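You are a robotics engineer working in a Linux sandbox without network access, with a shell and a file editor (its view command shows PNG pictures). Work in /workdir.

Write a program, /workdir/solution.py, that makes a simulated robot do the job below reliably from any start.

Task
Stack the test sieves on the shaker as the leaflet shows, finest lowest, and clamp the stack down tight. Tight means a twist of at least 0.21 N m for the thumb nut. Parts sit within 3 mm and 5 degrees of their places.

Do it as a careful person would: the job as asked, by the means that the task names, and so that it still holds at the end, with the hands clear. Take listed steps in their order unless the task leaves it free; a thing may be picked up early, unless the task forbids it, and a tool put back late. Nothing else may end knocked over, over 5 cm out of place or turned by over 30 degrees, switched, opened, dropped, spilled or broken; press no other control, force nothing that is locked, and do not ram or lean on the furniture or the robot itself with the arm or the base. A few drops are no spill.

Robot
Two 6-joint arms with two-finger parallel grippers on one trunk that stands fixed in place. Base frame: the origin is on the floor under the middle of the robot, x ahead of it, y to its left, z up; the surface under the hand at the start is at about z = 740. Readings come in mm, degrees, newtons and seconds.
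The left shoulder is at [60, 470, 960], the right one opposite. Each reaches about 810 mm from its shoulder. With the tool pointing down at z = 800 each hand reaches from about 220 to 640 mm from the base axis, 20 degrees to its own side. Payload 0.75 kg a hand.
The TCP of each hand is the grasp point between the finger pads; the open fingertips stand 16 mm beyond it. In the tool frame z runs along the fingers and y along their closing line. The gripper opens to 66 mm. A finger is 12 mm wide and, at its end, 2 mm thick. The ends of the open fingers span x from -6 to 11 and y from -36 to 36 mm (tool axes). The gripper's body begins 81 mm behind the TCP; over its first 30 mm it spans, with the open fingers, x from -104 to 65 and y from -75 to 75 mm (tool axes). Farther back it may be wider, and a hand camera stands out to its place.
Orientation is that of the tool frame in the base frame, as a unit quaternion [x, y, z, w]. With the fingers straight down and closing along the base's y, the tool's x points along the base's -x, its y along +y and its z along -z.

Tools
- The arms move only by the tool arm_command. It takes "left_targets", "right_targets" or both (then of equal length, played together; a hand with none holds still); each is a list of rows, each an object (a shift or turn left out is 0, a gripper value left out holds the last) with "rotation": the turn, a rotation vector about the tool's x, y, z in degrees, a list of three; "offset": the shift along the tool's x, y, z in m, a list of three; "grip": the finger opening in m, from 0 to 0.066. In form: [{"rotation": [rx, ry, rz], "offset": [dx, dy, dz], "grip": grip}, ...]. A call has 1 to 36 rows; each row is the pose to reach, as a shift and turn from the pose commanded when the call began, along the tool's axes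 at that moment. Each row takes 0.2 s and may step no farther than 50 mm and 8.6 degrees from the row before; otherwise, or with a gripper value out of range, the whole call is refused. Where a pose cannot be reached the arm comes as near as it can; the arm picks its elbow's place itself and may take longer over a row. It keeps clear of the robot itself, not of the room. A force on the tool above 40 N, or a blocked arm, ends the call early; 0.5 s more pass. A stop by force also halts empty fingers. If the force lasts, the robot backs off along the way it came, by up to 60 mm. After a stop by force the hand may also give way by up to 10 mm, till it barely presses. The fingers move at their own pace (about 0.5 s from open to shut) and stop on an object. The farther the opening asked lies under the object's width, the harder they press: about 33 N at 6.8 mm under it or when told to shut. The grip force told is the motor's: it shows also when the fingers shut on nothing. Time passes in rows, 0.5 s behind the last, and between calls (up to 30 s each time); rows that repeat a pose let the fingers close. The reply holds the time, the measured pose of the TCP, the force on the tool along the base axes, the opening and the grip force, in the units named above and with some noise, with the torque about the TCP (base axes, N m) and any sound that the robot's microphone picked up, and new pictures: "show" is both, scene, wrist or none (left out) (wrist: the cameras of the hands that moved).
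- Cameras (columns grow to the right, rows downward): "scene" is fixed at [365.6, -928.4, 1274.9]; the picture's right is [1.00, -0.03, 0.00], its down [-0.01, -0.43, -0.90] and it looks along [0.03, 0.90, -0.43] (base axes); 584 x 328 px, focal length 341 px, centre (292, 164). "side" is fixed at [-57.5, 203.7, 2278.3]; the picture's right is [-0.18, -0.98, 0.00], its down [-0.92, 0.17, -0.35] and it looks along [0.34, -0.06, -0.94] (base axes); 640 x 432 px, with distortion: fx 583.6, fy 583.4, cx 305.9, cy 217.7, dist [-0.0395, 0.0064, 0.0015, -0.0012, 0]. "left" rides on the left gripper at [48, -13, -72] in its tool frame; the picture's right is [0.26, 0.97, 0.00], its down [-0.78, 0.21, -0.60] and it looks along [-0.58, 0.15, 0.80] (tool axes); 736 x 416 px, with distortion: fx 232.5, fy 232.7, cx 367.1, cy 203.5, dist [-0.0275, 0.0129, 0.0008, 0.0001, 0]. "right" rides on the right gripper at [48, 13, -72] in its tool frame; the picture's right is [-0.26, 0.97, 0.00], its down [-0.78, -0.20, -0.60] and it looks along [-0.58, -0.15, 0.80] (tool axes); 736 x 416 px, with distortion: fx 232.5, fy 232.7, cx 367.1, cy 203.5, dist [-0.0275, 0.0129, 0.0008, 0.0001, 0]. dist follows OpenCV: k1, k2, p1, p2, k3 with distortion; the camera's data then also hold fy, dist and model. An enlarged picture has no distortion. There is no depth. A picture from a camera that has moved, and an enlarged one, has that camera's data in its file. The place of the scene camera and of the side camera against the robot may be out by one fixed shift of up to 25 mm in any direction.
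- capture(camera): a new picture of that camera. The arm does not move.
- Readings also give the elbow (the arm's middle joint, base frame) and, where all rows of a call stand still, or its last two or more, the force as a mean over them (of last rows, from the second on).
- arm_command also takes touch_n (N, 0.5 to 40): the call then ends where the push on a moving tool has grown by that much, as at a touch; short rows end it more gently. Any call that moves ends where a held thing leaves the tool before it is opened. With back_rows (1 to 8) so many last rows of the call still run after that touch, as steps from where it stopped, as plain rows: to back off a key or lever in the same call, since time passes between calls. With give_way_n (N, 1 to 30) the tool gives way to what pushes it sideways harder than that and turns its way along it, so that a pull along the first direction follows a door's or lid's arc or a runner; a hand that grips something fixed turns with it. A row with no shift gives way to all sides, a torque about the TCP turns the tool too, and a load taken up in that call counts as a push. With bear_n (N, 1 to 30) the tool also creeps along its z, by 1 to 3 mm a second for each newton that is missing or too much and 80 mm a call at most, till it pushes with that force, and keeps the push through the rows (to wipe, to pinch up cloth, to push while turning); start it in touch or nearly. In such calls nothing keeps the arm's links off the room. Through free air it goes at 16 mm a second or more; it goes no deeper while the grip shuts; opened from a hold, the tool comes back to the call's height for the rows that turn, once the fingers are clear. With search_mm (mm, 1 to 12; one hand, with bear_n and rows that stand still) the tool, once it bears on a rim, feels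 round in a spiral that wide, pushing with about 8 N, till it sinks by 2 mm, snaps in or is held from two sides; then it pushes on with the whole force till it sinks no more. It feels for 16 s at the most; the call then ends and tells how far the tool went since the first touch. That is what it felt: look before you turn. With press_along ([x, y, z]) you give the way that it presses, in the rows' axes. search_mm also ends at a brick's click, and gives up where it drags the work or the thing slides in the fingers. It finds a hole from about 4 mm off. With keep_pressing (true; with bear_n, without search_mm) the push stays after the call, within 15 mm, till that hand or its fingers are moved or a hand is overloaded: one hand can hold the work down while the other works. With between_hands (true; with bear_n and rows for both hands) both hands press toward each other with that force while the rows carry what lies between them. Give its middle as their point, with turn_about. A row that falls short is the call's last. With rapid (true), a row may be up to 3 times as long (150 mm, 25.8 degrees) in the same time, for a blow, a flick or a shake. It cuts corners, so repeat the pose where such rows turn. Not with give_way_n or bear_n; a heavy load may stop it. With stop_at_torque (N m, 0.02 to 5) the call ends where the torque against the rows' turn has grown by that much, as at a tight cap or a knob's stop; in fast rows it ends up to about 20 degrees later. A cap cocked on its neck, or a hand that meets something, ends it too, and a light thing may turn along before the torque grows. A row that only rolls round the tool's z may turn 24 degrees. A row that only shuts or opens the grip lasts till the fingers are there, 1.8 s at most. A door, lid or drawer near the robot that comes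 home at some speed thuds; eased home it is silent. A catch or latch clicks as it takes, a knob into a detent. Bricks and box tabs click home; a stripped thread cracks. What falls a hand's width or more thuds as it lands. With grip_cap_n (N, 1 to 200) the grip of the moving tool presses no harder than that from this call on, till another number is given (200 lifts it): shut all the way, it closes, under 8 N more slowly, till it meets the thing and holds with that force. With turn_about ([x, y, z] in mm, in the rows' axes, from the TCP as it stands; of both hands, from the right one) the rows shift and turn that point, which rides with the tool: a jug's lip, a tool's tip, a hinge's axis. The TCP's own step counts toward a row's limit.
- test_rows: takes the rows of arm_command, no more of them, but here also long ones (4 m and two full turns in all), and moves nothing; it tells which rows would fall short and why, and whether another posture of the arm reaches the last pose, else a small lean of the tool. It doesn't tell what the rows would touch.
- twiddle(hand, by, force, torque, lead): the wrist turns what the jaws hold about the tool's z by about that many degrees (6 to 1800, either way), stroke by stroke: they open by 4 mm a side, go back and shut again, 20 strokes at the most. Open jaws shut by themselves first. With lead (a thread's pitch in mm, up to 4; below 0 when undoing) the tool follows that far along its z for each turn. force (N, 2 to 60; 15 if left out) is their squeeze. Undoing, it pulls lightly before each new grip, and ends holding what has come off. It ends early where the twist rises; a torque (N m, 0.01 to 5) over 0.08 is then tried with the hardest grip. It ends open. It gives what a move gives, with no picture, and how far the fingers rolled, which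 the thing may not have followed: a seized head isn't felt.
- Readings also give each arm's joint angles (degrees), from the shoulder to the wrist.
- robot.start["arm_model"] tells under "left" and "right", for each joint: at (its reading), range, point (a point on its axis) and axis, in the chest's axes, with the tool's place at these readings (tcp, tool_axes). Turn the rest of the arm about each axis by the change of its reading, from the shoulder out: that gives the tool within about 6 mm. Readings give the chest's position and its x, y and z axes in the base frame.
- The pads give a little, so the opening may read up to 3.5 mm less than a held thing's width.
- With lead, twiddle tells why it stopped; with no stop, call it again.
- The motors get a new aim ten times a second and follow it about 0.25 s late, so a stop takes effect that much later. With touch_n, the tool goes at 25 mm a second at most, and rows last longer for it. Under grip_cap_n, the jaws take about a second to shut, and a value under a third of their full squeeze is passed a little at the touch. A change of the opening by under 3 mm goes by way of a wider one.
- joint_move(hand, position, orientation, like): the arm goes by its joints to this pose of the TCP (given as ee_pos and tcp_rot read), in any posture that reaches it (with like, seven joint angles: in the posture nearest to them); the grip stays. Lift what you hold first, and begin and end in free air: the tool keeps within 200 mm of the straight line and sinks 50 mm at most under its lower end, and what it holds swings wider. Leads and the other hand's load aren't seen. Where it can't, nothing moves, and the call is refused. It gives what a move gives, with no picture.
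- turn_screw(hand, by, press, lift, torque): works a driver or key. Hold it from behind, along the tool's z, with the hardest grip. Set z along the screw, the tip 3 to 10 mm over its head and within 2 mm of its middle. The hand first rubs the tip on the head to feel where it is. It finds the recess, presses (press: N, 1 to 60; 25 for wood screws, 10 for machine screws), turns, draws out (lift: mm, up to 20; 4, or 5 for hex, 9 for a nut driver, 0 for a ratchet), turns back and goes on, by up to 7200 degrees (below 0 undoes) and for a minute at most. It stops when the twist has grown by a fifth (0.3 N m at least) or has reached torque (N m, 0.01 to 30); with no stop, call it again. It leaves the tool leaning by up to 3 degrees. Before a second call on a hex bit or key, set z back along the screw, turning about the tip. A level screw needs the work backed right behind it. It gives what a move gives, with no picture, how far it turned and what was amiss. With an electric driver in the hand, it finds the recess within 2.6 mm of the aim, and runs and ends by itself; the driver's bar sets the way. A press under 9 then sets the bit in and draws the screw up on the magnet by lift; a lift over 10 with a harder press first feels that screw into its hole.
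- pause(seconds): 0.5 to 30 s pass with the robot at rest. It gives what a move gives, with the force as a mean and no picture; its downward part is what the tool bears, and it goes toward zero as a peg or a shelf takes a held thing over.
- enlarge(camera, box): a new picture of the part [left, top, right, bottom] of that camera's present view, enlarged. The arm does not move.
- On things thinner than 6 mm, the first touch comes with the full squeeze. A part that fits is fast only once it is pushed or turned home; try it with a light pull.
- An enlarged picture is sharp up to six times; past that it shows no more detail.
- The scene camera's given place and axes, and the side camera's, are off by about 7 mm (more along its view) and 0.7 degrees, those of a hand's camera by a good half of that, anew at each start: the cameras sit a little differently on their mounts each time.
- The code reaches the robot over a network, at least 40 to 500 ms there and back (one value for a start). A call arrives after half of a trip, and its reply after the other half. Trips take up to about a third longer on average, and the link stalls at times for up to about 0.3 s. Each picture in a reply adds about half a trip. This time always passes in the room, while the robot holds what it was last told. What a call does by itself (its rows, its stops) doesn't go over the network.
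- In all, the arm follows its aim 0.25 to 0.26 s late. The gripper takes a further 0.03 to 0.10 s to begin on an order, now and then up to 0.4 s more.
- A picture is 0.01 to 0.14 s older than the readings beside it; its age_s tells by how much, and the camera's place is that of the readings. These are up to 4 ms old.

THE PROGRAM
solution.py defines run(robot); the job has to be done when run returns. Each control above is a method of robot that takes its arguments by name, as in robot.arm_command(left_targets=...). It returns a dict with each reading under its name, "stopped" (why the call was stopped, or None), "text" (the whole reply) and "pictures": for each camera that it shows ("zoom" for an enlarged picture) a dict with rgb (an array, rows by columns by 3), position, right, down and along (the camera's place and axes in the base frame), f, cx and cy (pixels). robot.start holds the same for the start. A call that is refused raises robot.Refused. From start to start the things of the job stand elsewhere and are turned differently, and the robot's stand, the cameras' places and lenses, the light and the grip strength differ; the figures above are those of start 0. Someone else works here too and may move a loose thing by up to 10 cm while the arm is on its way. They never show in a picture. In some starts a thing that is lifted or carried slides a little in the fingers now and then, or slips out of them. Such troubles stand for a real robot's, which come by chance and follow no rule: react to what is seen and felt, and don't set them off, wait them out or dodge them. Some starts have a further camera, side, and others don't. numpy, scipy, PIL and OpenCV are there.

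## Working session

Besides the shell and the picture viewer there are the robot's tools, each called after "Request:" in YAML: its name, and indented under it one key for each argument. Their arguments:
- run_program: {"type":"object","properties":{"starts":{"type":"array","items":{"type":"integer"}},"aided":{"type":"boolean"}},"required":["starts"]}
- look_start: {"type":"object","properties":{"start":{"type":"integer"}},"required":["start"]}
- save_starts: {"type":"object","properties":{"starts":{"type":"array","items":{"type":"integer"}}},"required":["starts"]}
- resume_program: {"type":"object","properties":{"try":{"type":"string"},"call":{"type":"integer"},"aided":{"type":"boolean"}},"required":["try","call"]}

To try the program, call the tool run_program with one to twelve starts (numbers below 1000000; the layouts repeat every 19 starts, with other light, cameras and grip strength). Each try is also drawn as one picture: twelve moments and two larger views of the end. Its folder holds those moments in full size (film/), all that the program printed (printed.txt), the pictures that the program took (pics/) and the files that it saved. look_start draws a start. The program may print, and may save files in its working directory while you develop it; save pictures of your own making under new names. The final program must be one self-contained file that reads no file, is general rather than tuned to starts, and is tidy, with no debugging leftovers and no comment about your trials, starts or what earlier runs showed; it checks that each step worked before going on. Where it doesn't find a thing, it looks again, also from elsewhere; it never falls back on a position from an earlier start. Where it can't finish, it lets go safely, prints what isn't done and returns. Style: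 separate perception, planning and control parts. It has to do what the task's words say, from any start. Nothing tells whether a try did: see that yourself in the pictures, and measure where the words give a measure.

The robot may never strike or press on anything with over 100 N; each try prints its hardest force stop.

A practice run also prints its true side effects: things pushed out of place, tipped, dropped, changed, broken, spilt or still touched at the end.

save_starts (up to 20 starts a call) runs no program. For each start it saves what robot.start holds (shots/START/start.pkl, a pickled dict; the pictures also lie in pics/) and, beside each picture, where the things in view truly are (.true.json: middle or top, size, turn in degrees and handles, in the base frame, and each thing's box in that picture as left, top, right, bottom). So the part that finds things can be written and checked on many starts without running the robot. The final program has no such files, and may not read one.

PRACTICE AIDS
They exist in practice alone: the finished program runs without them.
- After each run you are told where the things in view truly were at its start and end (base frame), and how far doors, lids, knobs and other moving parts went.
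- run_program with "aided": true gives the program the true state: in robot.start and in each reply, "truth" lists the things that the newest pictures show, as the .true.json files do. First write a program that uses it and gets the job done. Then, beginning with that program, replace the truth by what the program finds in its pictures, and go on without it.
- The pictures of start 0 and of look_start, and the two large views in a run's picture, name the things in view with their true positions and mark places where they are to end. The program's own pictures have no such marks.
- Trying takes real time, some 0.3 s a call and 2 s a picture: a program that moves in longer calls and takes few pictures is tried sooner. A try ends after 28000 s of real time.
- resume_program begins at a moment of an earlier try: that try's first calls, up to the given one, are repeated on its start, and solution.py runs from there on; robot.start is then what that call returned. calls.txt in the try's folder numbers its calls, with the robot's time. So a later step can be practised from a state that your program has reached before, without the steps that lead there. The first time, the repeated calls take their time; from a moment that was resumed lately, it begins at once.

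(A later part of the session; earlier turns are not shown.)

View /workdir/tmp/v.png

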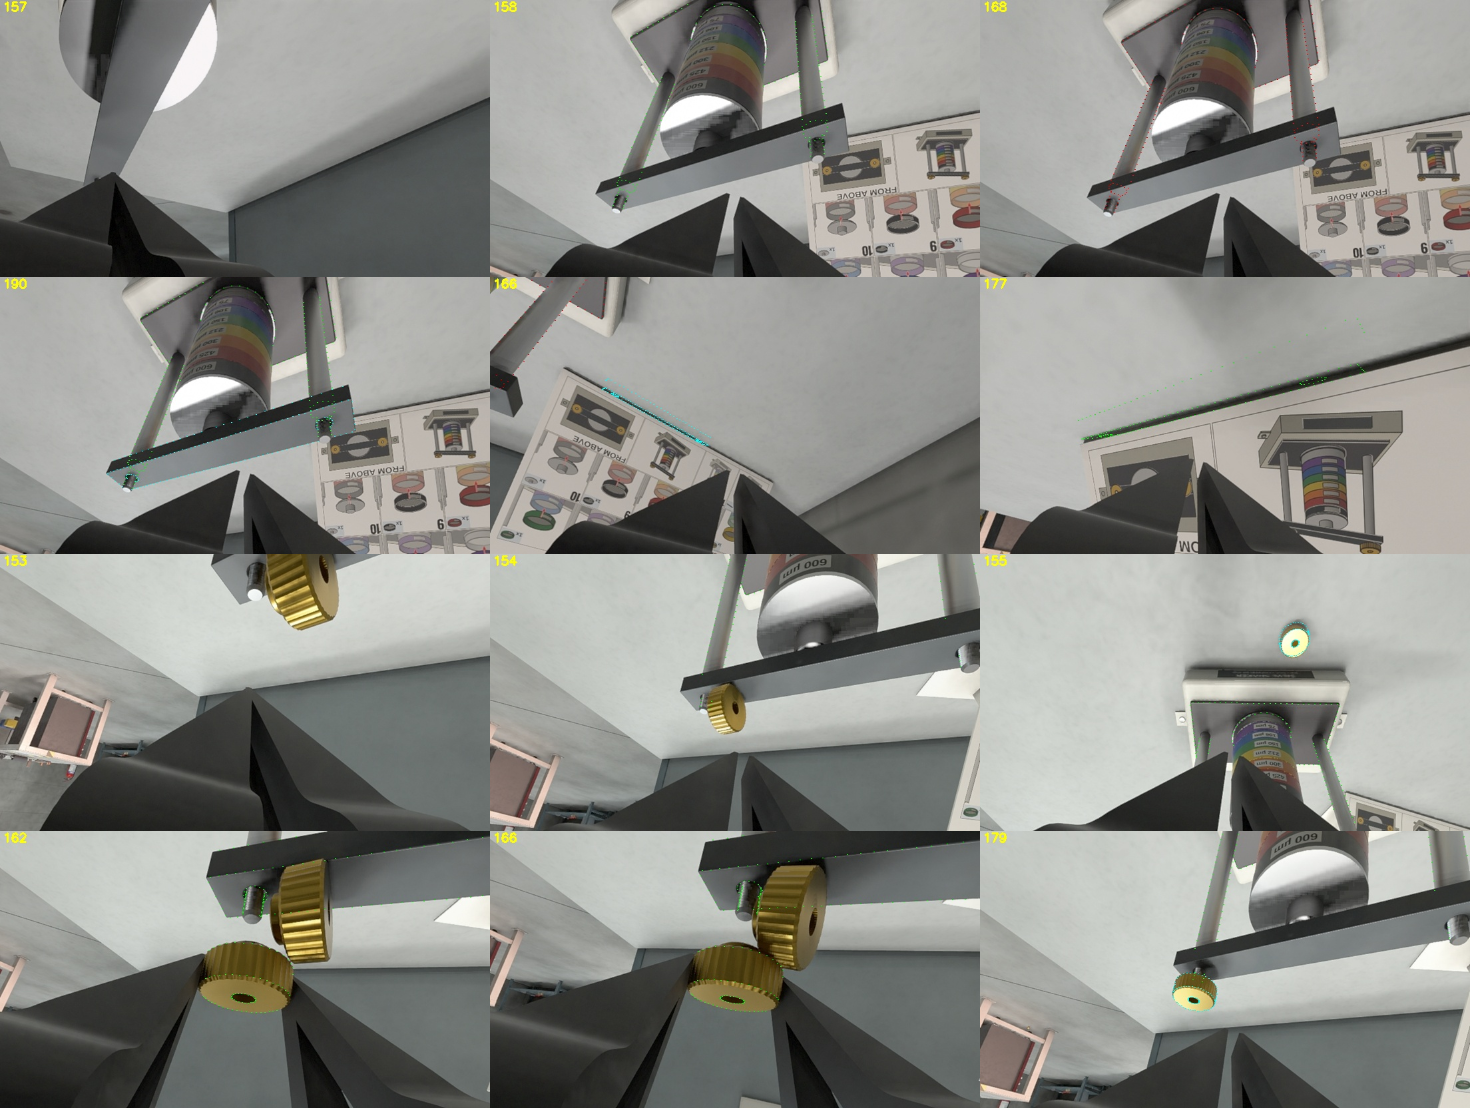

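```bash
cd /workdir; ls; wc -l src/*; cat src/h_job.py
```

```text
dev
pics
runs
shots
solution.py
src
src_v28
src_v33
src_v35
src_v39
src_v41
src_v42
src_v45
src_v47
src_v48
start0
tmp
   132 src/a_base.py
   283 src/b_models.py
   159 src/c_belief.py
   159 src/d_vision.py
   320 src/e_scene.py
   458 src/f_plan.py
   215 src/g_control.py
   633 src/h_job.py
  2359 total
# --------------------------------------------------------------------- job

class Job:
    STATIONS = [("left", 440, 110, 10), ("left", 335, 110, 0), ("left", 335, 480, 0), ("left", 440, 480, 10),
                ("right", 335, -290, 0), ("right", 440, -290, 10), ("right", 335, -110, 0), ("right", 410, -110, 10),
                ("left", 440, 300, 10), ("left", 335, 300, 0), ("right", 440, -470, 10), ("right", 335, -470, 0)]
    ROUNDS = [(-15, 0), (15, 16), (-40, 8)]
    SIDE = {"left": 1, "right": -1}
    ASIDE = [(0, 0), (0, 0), (0, 0), (-1, 0.6), (1, 0.6), (0, -1.2)]
    MISTURNS, DRIFTS, TIGHT = (3.3, 3.6, 4.0, 4.5), (2.2, 2.4, 2.6), 0.21

    def __init__(self, robot):
        start = robot.start
        self.robot = robot
        self.belief = Belief({hand: Chain(start["arm_model"][hand], start["chest position"]) for hand in HANDS},
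                             {hand: inv(read_tool(start, hand)) @ read_camera(start["pictures"][hand]) for hand in HANDS}, SHAPES)
        self.bodies, self.scene, self.planner = self.belief.bodies, Scene(self.belief), Planner(self.belief)
        self.shaker = self.bodies["shaker"]
        self.arms = {hand: Arm(robot, hand, self.belief) for hand in HANDS}
        self.eyes = Eyes(robot, self.arms)
        self.parked, self.twists, self.studs, self.rake_rest = set(), {}, {}, None

    # Moving

    def go(self, hand, goal, opening=None):
        """Takes one hand to a pose by a free way, after getting the other out of the way."""
        for other in set(HANDS) - {hand} - self.parked:
            self.park(other)
        self.parked.discard(hand)
        self.travel(self.arms[hand], goal, opening)

    def travel(self, arm, goal, opening=None):
        if not arm.aim_known:
            arm.reset_aim()
        with self.planner.minding(OTHER[arm.hand]):
            path = self.planner.route(arm.hand, goal, max(opening or 0, arm.opening))
        arm.follow(path, grip=opening)

    def park(self, hand):
        self.travel(self.arms[hand], shift(320, 430 * self.SIDE[hand], 1080) @ tool_down(0))
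        self.parked.add(hand)

    # Looking

    def tour(self, stations):
        """Yields pictures of the table, taken from one station after another."""
        for (swing, farther), (hand, x, y, lean) in itertools.product(self.ROUNDS, stations):
            pose = shift(x, y, 1060 - lean) @ tool_down(self.SIDE[hand] * swing * DEG, (lean + farther) * DEG)
            if self.planner.cost(hand, pose, 4, rises=(0,)) < math.inf:
                self.go(hand, pose, 4)
                yield self.eyes.picture(hand, Eyes.AHEAD)

    def face(self, target, distances, eyes=()):
        """Brings a hand to where it sees a point, from another side than these eyes; returns that hand, if one can."""
        def dislike(eye):
            return sum(max(0, 12 - abs(wrap(bearing(eye - target) - bearing(other - target), math.pi)) / (5 * DEG)) for other in eyes)

        options = {hand: self.planner.viewpoint(hand, target, 4, 18 * DEG, distances, dislike) for hand in HANDS}
        hand = min(HANDS, key=lambda hand: options[hand][0] + (hand in self.parked))
        if options[hand][1] is not None:
            self.go(hand, options[hand][1], 4)
            return hand

    def views_of(self, x, y):
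        """Yields pictures of a place: one of what stands there, if that is tall, and then from the stations near by."""
        top = self.scene.relief(circle(30, 0, 24, x, y)[:, :2]).max()
        if top > TABLE_Z + 80 and (hand := self.face(np.array([x, y, top]), (220, 300, 160))):
            yield self.eyes.picture(hand, Eyes.AHEAD)
        yield from self.tour(sorted(self.STATIONS, key=lambda at: math.hypot(at[1] + 6 * at[3] - x, at[2] - y))[:4])

    def search(self, body, least):
        """Looks for a part that has fallen, and then at it from a second side."""
        if body.pose is not None or body.fell is None:
            return
        rests = np.r_[self.scene.rests(body.shape, body.fell[:2, 3]), [body.fell]]
        for view in self.views_of(*body.fell[:2, 3]):
            self.scene.track(view, self.shaker, 0.8, 0.2)
            if self.scene.find_fallen(view, body, rests, least):
                self.inspect(body, [self.belief.camera(view.hand)[:3, 3]])
                return

    def survey(self, wanted):
        """Looks over the table until these things are found."""
        for body in wanted:
            self.search(body, 0.63)
        views = self.tour(self.STATIONS)
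        while any(body.pose is None for body in wanted) and (view := next(views, None)):
            self.scene.sweep(view)
            self.read_labels(view)
            if self.shaker.pose is not None:
                self.planner.fence()
        for body in wanted:
            self.search(body, 0.53)
            if body.pose is None:
                raise Trouble(f"the {body.name} is not to be seen")

    def read_labels(self, view):
        for name in RINGS[1:]:
            body = self.bodies[name]
            if body.pose is not None and not (body.label_known or body.placed or body.holder) and self.scene.shown(view, body) > 0.8:
                self.scene.read_label(view, body)

    def inspect(self, body, eyes=()):
        """Takes a close look at a part, from another side than these eyes; returns the picture."""
        if hand := self.face(body.pose[:3, 3], (160, 220, 300), eyes):
            view = self.eyes.on(hand, body)
            if body.placed:
                self.scene.track(view, self.shaker, 0.7, 0.04)
            self.find_again(view, body)
            return view

    def find_labels(self, body):
        """Looks at a sieve from up to four sides, to find its labels."""
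        eyes = []
        while body.name in RINGS[1:] and not body.label_known and len(eyes) < 4 and (view := self.inspect(body, eyes)):
            eyes.append(self.belief.camera(view.hand)[:3, 3])
            self.scene.read_label(view, body)

    def misturn(self, body):
        """Looks how far a stacked sieve's labels are turned from the shaker's front and back."""
        body.label_known = False
        self.find_labels(body)
        return abs(wrap(heading(body.pose) - heading(self.shaker.pose), math.pi)) * body.label_known

    def watcher(self, arm, angle):
        """Brings the other hand to where it sees this one's load from the side, and returns it.

        It looks at about this angle to the holder's own view.
        """
        other, target = self.arms[OTHER[arm.hand]], self.belief.place(arm.load)[:3, 3]
        across = (turn_z(heading(arm.tool()) + angle))[:3, 1]
        with self.planner.minding(arm.hand):
            _, tool = self.planner.viewpoint(other.hand, target, 66, 55 * DEG, (260, 330, 400),
                                             lambda eye: 4 * abs((eye - target) @ across / norm(eye - target)))
        if tool is None:
            raise Trouble(f"no view of the {arm.load.name} from the side")
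        self.parked.discard(other.hand)
        self.travel(other, tool, 66)
        return other

    def find_again(self, view, body):
        """Tracks a part that should stand on the table, or gives it up for lost."""
        if not self.scene.track(view, body, 0.65):
            body.miss()
            if body.fell is None:
                self.scene.sweep(self.eyes.picture(view.hand))
            raise Trouble(f"the {body.name} is not where it was")

    def holds(self, arm, view):
        return arm.opening > arm.load.shape.width - 5 and self.scene.track_load(view, arm.load)

    def check_load(self, arm, view):
        if not self.holds(arm, view):
            raise Trouble(f"the {arm.load.name} is not in the hand")

    def track_stack(self, view):
        placed = sorted((body for body in self.belief.known() if body.placed), key=lambda body: body.pose[2, 3])
        for body in [self.shaker] + placed[-3 if self.bodies["yoke"].placed else -2:]:
            self.scene.track(view, body, 0.7, 0.04 if body is self.shaker else 0.12)
        for y in (-Shaker.span, Shaker.span) if self.bodies["cover"].placed else ():
            self.scene.track(view, self.shaker, 0.7, 0.15, Stud(y))

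    # Picking and placing

    def come_down(self, arm, goal, opening, look, spot=Fingers.pinch[:3, 3], heights=(45, 17)):
        """Brings the tool down to goal(), looking from two heights on the way; spot is the point that matters."""
        high, low = (shift(z=height) for height in heights)
        self.go(arm.hand, high @ goal(), opening)
        look()
        arm.dock(low @ goal(), spot, 0)
        look()
        arm.settle(low @ goal(), spot, 1.5, 3, 1.5 * DEG, 3)
        arm.sink(-arm.miss(goal(), spot)[2])

    def approach(self, body, grip, aside=np.zeros(3)):
        """Brings the open fingers round a part; a hook sets in aside from the part's middle."""
        arm, spin = self.arms[grip.hand], grip.spin - heading(body.pose)
        self.come_down(arm, lambda: shift(*aside) @ grip.spun(heading(body.pose) + spin).tool(body.pose), grip.shape.opening,
                       lambda: self.find_again(self.eyes.on(arm.hand, body), body))

    def hold(self, arm, body, pose, doubt):
        """Notes that the fingers have closed on a part, which is now about at pose."""
        arm.load, body.placed, body.fell = body, False, None
        self.belief.assume(body, inv(arm.tool()) @ pose, doubt * np.array((1.2, 1.2, 0.8, 1.5, 1.5, 0.7)), arm.hand)

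    def pick(self, body, grip, aside=np.zeros(3)):
        arm = self.arms[grip.hand]
        self.approach(body, grip, aside)
        arm.grip(0)
        drawn = aside + (grip.shape.pinch[0] - body.shape.pinch[0]) * toward(grip.spin)
        self.hold(arm, body, shift(*drawn) @ body.pose, 1 + norm(drawn) / 15)
        arm.lift(22)
        self.check_load(arm, self.eyes.on(arm.hand, body))
        body.sightings, body.misses = [], []

    def release(self, arm, rest, spread):
        """Opens the fingers and lifts them off the part, which should stay at rest."""
        body = arm.load
        arm.grip(body.shape.opening)
        arm.load = None
        self.belief.assume(body, rest, spread)
        arm.lift(30)
        return self.scene.track(self.eyes.on(arm.hand, body), body, 0.65)

    def leave(self, arm):
        """Lets go of a part that stands on the table."""
        body, now = arm.load, self.belief.place(arm.load)
        if not self.release(arm, upright(*now[:2, 3], TABLE_Z + body.shape.height, heading(now)), (2, 2, 0.1, 0.1, 0.1, 1)):
            body.lose(now)

    def set_down(self, arm, spot):
        body = arm.load
        self.go(arm.hand, shift(z=25) @ spot @ inv(body.pose))
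        self.check_load(arm, self.eyes.on(arm.hand, body))
        arm.dock(shift(z=8) @ spot @ inv(body.pose), body.pose[:3, 3], 0)
        arm.sink(self.belief.place(body)[2, 3] - spot[2, 3] + 2.5)
        if self.belief.place(body)[2, 3] > spot[2, 3] + 4.5:
            self.planner.shun(arm.hand, arm.tool())
            raise Trouble(f"something lies under the {body.name}")
        self.leave(arm)

    def recover(self):
        """Gets both hands empty."""
        for arm in self.arms.values():
            body = arm.load
            if not arm.aim_known and arm.shut:
                arm.reset_aim()
            if body and not self.holds(arm, self.eyes.on(arm.hand, body)):
                body.lose(self.belief.place(body))
                arm.load = None
            if arm.load and self.rake_rest:
                self.lay_rake_down(arm)
            elif arm.load:
                arm.lift(body.shape.entry + 10)
                self.set_down(arm, self.planner.resting_place(arm.hand, body))
            elif arm.shut:
                arm.grip(min(arm.opening + 18, 66))
                arm.lift(30)
        self.rake_rest = None

    def seat(self, body, yaw=0.0):
        """Where a part belongs, a nut before it is turned down; yaw counts from the shaker's x."""
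        if body.name in NUTS:
            return self.shaker.pose @ upright(0, self.studs[body.name], Shaker.tip + Nut.height - Nut.entry, yaw)
        order = STACK + ("yoke",)
        below = [self.bodies[name] for name in order[:order.index(body.name)]]
        height = Shaker.ring + sum(part.shape.pitch for part in below + [body])
        off = np.zeros(2)
        if below and body.name in STACK:
            off = (inv(self.shaker.pose) @ below[-1].pose)[:2, 3]
            off *= max(0, 1 - 0.4 / (norm(off) + 1e-9))
        return self.shaker.pose @ upright(*off, height, yaw)

    def look_at_load(self, arm, watcher):
        view = self.eyes.on(arm.hand, arm.load)
        self.check_load(arm, view)
        self.track_stack(view)
        if watcher:
            view = self.eyes.on(watcher.hand, arm.load)
            self.track_stack(view)
            self.scene.track(view, arm.load, 0.7)

    def line_up(self, arm, watcher, goal):
        """Brings the held part to goal(), looking and correcting, and tells whether it got there."""
        body = arm.load
        for _ in range(5):
            self.look_at_load(arm, watcher)
            tool, spot = goal() @ inv(body.pose), carry(body.pose, np.array([0, 0, -body.shape.height]))
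            if arm.chain.room(self.belief.posture_for(arm.hand, tool)) < 0:
                raise Trouble(f"the {body.name} does not reach its place as it lies in the fingers")
            close = arm.near(tool, spot, 2.5, 4, 2 * DEG)
            if not arm.near(tool, spot, 5, 8, 4 * DEG):
                arm.dock(shift(z=2) @ tool, spot, 0)
            elif arm.settle(tool, spot, 0.65, 1.8, 1.0 * DEG) and close:
                break
        return arm.near(tool, spot, 2.5, 4, 2 * DEG)

    def jolt(self):
        """Notes that the stacked rings may be pushed about: each has some play in the one below."""
        for count, name in enumerate(STACK, 1):
            if self.bodies[name].placed:
                self.belief.loosen(self.bodies[name], (0.2 * count, 0.2 * count, 0, 0, 0, 0))

    def lower(self, arm, goal):
        """Lowers the held part, first only a little way in, and tells whether it got down into its seat."""
        body = arm.load

        def height():
            return self.belief.place(body)[2, 3] - goal[2, 3]

        if body.name in STACK:
            self.jolt()
        arm.sink(height() - body.shape.entry + 3.5)
        if height() > body.shape.entry - 1.7 and body.name not in STACK:
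            arm.feel_down()
        for push, enough in body.shape.pushes:
            if height() > body.shape.entry - 1.2:
                break
            if height() + push > 1.5:
                arm.sink(height() + push)
            if height() < enough:
                return True
        arm.lift(goal[2, 3] + body.shape.entry + 9 - (self.belief.tool(arm.hand, arm.plan) @ body.pose)[2, 3])
        return False

    def centre(self, arm, goal):
        """Draws the held ring, and those below it, to the shaker's axis, and keeps it down."""
        for _ in range(4):
            off = (inv(self.shaker.pose) @ self.belief.place(arm.load))[:2, 3]
            height = self.belief.place(arm.load)[2, 3] - goal[2, 3]
            if norm(off) < 1.0 and height < 2.6:
                break
            way = -self.shaker.pose[:3, :2] @ off * min(1, 1.5 / norm(off)) - (0, 0, max(0, height - 0.5))
            arm.step_to(self.belief.posture_for(arm.hand, shift(*way) @ self.belief.tool(arm.hand, arm.plan)))

    def insert(self, arm, yaw):
        """Brings the held part into its seat, and sees that it stays there."""
        body, watcher = arm.load, None
        entry = body.shape.entry

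        def goal(rise):
            return shift(z=rise) @ self.seat(body, yaw)

        self.go(arm.hand, goal(entry + 20) @ inv(body.pose))
        if body.name not in STACK:
            self.look_at_load(arm, self.watcher(arm, 0))
        for attempt, aside in enumerate(self.ASIDE):
            if body.name not in STACK or attempt > 1:
                watcher = self.watcher(arm, (attempt + 1) * 90 * DEG)
            if self.line_up(arm, watcher, lambda: shift(*aside) @ goal(entry + 2.5)) and self.lower(arm, goal(0)):
                break
        else:
            self.planner.shun(arm.hand, arm.tool())
            raise Trouble(f"the {body.name} does not go in")
        if body.name in STACK[1:]:
            self.centre(arm, goal(0))
        seen = self.release(arm, goal(0), body.shape.settling)
        off = inv(goal(0)) @ body.pose
        if not seen or abs(off[2, 3]) > 1.8 or off[2, 3] + body.shape.radius * math.sin(tilt(off)) > 3.4:
            self.planner.shun(arm.hand, arm.tool())
            body.lose(body.pose)
            raise Trouble(f"the {body.name} does not sit in its place")
        self.belief.assume(body, goal(0) @ upright(*off[:2, 3], 0, heading(off)), (0.25, 0.25, 0.1, 0.1, 0.1, 0.3))
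        body.placed = True

    def take(self, body, end, endings):
        """Gets a part into a hand with one of the grips that work at the pose end, by way of stopovers if need be.

        Returns the arm, and the part's heading when it is there.
        """
        for _ in range(4):
            self.survey([body])
            self.find_labels(body)
            move = self.planner.move(body, end, endings)
            if not move:
                self.fetch(body)
                continue
            arm, yaw = self.arms[move.grip.hand], heading(body.pose) + move.turn
            self.pick(body, move.grip)
            if move.spot is None:
                return arm, yaw
            self.set_down(arm, move.spot @ turn_z(yaw))
        raise Trouble(f"the {body.name} does not get to its place")

    def stack(self, body):
        """Puts a part in its place, and a sieve once more if its labels do not face as in the leaflet."""
        for limit in self.MISTURNS:
            body.unseat()
            seat = self.seat(body, 90 * DEG if body.name == "yoke" else 0)
            arm, yaw = self.take(body, seat, self.planner.seat_grips(body, seat))
            self.insert(arm, yaw - heading(self.shaker.pose))
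            if self.misturn(body) < limit * DEG:
                return

    def unstack(self, body):
        """Takes the top part off the shaker and puts it on the table."""
        body.unseat()
        if body.fell is not None:
            self.survey([body])
            grips = self.planner.seat_grips(body, body.pose)
            if not grips:
                body.miss()
                raise Trouble(f"the {body.name} cannot be taken off")
            self.pick(body, grips[0][1])
            self.recover()

    def drift(self):
        """Looks from both sides how far the top of the stack stands off the shaker's axis."""
        cover, sieve = self.bodies["cover"], self.bodies[RINGS[-1]]
        self.belief.loosen(cover, (2.5, 2.5, 0, 0, 0, 0))
        self.belief.loosen(sieve, (2.5, 2.5, 0, 0, 0, 0))
        for hand in HANDS:
            _, tool = self.planner.viewpoint(hand, cover.pose[:3, 3], 66, 55 * DEG, (210, 260, 330), lambda eye: 0)
            if tool is not None:
                self.go(hand, tool, 66)
                self.track_stack(self.eyes.on(hand, cover, self.bodies["yoke"]))
        under = upright(*cover.pose[:2, 3], sieve.pose[2, 3], heading(sieve.pose))
        self.belief.assume(sieve, under, (0.6, 0.6, 0.1, 0.1, 0.1, 0.3))
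        return norm((inv(self.shaker.pose) @ cover.pose)[:2, 3])

    # Fetching from behind the shaker

    def move_away(self, body):
        """Takes a part to a free place at the front, and tells whether an ordinary grip could."""
        move = self.planner.removal(body)
        if move:
            yaw = heading(body.pose) + move.turn
            self.pick(body, move.grip)
            self.set_down(self.arms[move.grip.hand], move.spot @ turn_z(yaw))
        return bool(move)

    def hook_out(self, body):
        """Takes a far ring to a free place near by, and tells whether a finger could hook it."""
        grip, aside = self.planner.hooking(body) if body.name in RINGS else (None, None)
        if grip:
            body.label_known = False
            self.pick(body, grip, aside)
            self.set_down(self.arms[grip.hand], self.planner.resting_place(grip.hand, body))
        return bool(grip)

    def pivot(self, arm, angle, lean):
        """Swings the held yoke between the fingers, about its tip, which rests on the table."""
        yoke, tool = arm.load, self.belief.tool(arm.hand, arm.plan)
        arc = Rake.arc(tool, tool @ yoke.pose, angle, lean)
        arm.follow([self.belief.posture_for(arm.hand, pose) for pose in arc[1:]], 12.0)
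        yoke.pose = inv(arc[-1]) @ Rake.stood(tool @ yoke.pose, angle)
        self.belief.loosen(yoke, (2, 0.5, 2, 1.5, 3, 1), Fingers.pinch)

    def take_rake(self, yoke):
        """Takes the yoke by one end with a light grip, stands it up and then holds it fast."""
        grip = self.planner.rake_grip(yoke)
        arm, lean = self.arms[grip.hand], Rake.raised_lean - grip.lean
        self.belief.respin(yoke, grip.spin - heading(yoke.pose))
        self.approach(yoke, grip)
        self.rake_rest = yoke.pose, lean
        try:
            arm.grip(0, grip_cap_n=Rake.light_grip)
            self.hold(arm, yoke, yoke.pose, 1)
            self.pivot(arm, Rake.raised, lean)
        finally:
            arm.grip(0, grip_cap_n=200)
        arm.lift(22)
        self.check_load(arm, self.eyes.on(arm.hand, yoke))
        return arm

    def lay_rake_down(self, arm):
        yoke, (rest, lean) = arm.load, self.rake_rest
        self.go(arm.hand, shift(z=25) @ Rake.stood(rest, Rake.raised) @ inv(yoke.pose))
        arm.lift(-25)
        self.pivot(arm, -Rake.raised, -lean)
        self.rake_rest = None
        self.leave(arm)

    def rake_out(self, body):
        """Draws a part out from behind the shaker with the yoke, pull by pull."""
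        yoke = self.bodies["yoke"]
        self.survey([yoke, body])
        arm = self.take_rake(yoke)

        def look():
            view = self.eyes.on(arm.hand, yoke, body)
            self.check_load(arm, view)
            if self.scene.shown(view, body) > 0.6:
                self.find_again(view, body)

        for _ in range(8):
            angles, way = self.planner.raking(yoke, body)
            self.come_down(arm, lambda: Rake.behind(body, *angles) @ inv(yoke.pose), None, look,
                           carry(yoke.pose, Rake.tip), (36, 22))
            arm.slide(way * (1 + Rake.slack / norm(way)), 8.0)
            arm.slide(-way * Rake.slack / norm(way) + (0, 0, 24), 12.0)
            self.belief.assume(body, shift(*way) @ body.pose, (18, 18, 0.1, 0.1, 0.1, 1))
            body.label_known = False
            look()
            if self.planner.handy(body, 1.5 * Planner.ROOMY):
                break
        self.lay_rake_down(arm)
        self.inspect(body)

    def fetch(self, body):
        """Brings a part that is hard to reach nearer, in the plainest way that will do."""
        for _ in range(3):
            self.survey([body])
            if self.move_away(body) or self.hook_out(body):
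                return
            if body.name == "yoke" or self.bodies["yoke"].placed:
                break
            self.rake_out(body)
        body.miss()
        raise Trouble(f"the {body.name} does not come within reach")

    def prepare(self, body, *means):
        """Uses the first of these means that works on a part that the stack, or the yoke on it, would cut off."""
        def step():
            self.survey([body])
            return self.planner.handy(body) or any(way(body) for way in means)

        with suppress(Trouble):
            self.persist(step, tries=4)

    # Screwing

    def gap_under(self, arm, nut):
        """Looks how far a nut on its stud still is above the yoke."""
        self.belief.loosen(nut, (0, 0, 1.2, 0, 0, 0))
        view = self.eyes.on(arm.hand, nut)
        self.track_stack(view)
        return (inv(self.shaker.pose) @ nut.pose)[2, 3] - Nut.height - Shaker.shoulder - Yoke.height

    def swing(self, arm, nut, grips, press=0.0, **options):
        """Takes the hand round a nut's axis through these grips."""
        arm.follow([self.belief.posture_for(arm.hand, shift(z=-press) @ grip.tool(nut.pose)) for grip in grips],
                   swing=8 * DEG, **options)

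    def stroke(self, arm, nut, sweep, press):
        """Grips the nut, turns it on and goes back; tells whether it turned freely all the way."""
        arm.settle(sweep[0].tool(nut.pose), Fingers.pinch[:3, 3], 2.5, 2.5, 2 * DEG, 2)
        arm.grip(0)
        try:
            self.swing(arm, nut, sweep[1:], press, stop_at_torque=0.3)
        except Stopped:
            arm.grip(Nut.opening)
            arm.reset_aim()
            spin = heading(arm.tool() @ turn_y(math.pi))
            self.swing(arm, nut, [grip for grip in sweep[::-1] if grip.spin > spin] or sweep[:1])
            return False
        arm.grip(Nut.opening)
        nut.pose = shift(z=-Nut.lead * (sweep[0].spin - sweep[-1].spin) / (2 * math.pi)) @ nut.pose
        self.swing(arm, nut, sweep[-2::-1])
        return True

    def tighten(self, arm, nut, sweep):
        """Turns the nut on in small steps, and tells what twist it bore beyond the joints' friction."""
        start = max(1, len(sweep) // 2 - 3)
        self.swing(arm, nut, sweep[1:start + 1])
        friction, twists = arm.wrench[5], [0.0]
        arm.grip(0)
        for spin in np.arange(sweep[start].spin, max(sweep[-1].spin, sweep[start].spin - 55 * DEG), -3 * DEG)[1:]:
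            self.swing(arm, nut, [sweep[0].spun(spin)])
            twists.append(arm.wrench[5] - friction)
            if min(twists[-2:]) > 2 * self.TIGHT:
                break
        arm.grip(Nut.opening)
        self.swing(arm, nut, [grip for grip in sweep[::-1] if grip.spin > spin])
        return sorted(twists)[-2]

    def screw(self, nut):
        """Runs a nut down its stud, stroke by stroke, tightens it and tells what twist it bore.

        A twist that is only a little over the one asked for has to be felt twice.
        """
        sweep = self.planner.sweep(nut)
        arm, twists = self.arms[sweep[0].hand], [0.0]
        self.go(arm.hand, shift(z=25) @ sweep[0].tool(nut.pose), Nut.opening)
        gap = self.gap_under(arm, nut)
        arm.dock(sweep[0].tool(nut.pose), Fingers.pinch[:3, 3], 0)
        for _ in range(24):
            strokes = math.ceil(min(1.2, max(gap, 0.1) / Nut.lead) * 2 * math.pi / (sweep[0].spin - sweep[-1].spin))
            free = all(self.stroke(arm, nut, sweep, 2.0 if gap > 5 else 0.0) for _ in range(strokes))
            before, gap = gap, self.gap_under(arm, nut)
            if gap < 1.5 and (not free or gap > before - 0.15):
                twists.append(self.tighten(arm, nut, sweep))
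                if twists[-1] > 1.45 * self.TIGHT or min(twists[-2:]) > 1.15 * self.TIGHT:
                    arm.lift(35)
                    return twists[-1]
        raise Trouble(f"the {nut.name} does not get tight")

    # The whole job

    def persist(self, step, *arguments, tries=8):
        """Does a step, and after trouble clears up and does it again."""
        for tries_left in reversed(range(tries)):
            try:
                self.recover()
                return step(*arguments)
            except (Trouble, self.robot.Refused, np.linalg.LinAlgError) as trouble:
                if not tries_left:
                    raise Trouble(str(trouble)) from trouble
                print(f"Trying again: {trouble}.")

    def begin(self):
        for hand in HANDS:
            self.scene.track_fingers(self.eyes.lenses[hand])
        self.persist(self.survey, self.bodies.values(), tries=2)
        for name in STACK + NUTS:
            self.prepare(self.bodies[name], self.move_away, self.hook_out)

    def build(self):
        for name in STACK:
            self.persist(self.stack, self.bodies[name])

    def bridge(self):
        """Puts the yoke on. If the stack then leans, takes the yoke off again and sets the cover anew."""
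        cover, yoke = self.bodies["cover"], self.bodies["yoke"]
        for name in NUTS:
            self.prepare(self.bodies[name], self.fetch)
        self.persist(self.stack, yoke)
        for limit in self.DRIFTS:
            if self.persist(self.drift) < limit:
                return
            self.persist(self.unstack, yoke)
            self.persist(self.stack, cover)
            self.persist(self.stack, yoke)

    def clamp(self):
        nuts = sorted((self.bodies[name] for name in NUTS), key=lambda nut: 0 if nut.pose is None else nut.pose[1, 3])
        self.studs = {nuts[0].name: -Shaker.span, nuts[1].name: Shaker.span}
        for nut in nuts:
            self.persist(self.stack, nut)
            self.twists[nut.name] = self.persist(self.screw, nut)

    def undone(self):
        return ([f"{name} not in place" for name in STACK + ("yoke",) + NUTS if not self.bodies[name].placed]
                + [f"{name} not tight" for name in NUTS if name not in self.twists])

    def run(self):
        try:
            self.begin()
            self.build()
            self.bridge()
            self.clamp()
            print("The sieves are stacked and clamped; the nuts bore {:.2f} and {:.2f} N m.".format(*self.twists.values()))
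        except Trouble as trouble:
            print(f"Not finished: {trouble}. Left: {', '.join(self.undone())}.")
        for hand in HANDS:
            try:
                self.persist(self.park, hand, tries=3)
            except Trouble as trouble:
                print(f"The {hand} hand is not clear: {trouble}.")


def run(robot):
    Job(robot).run()
```

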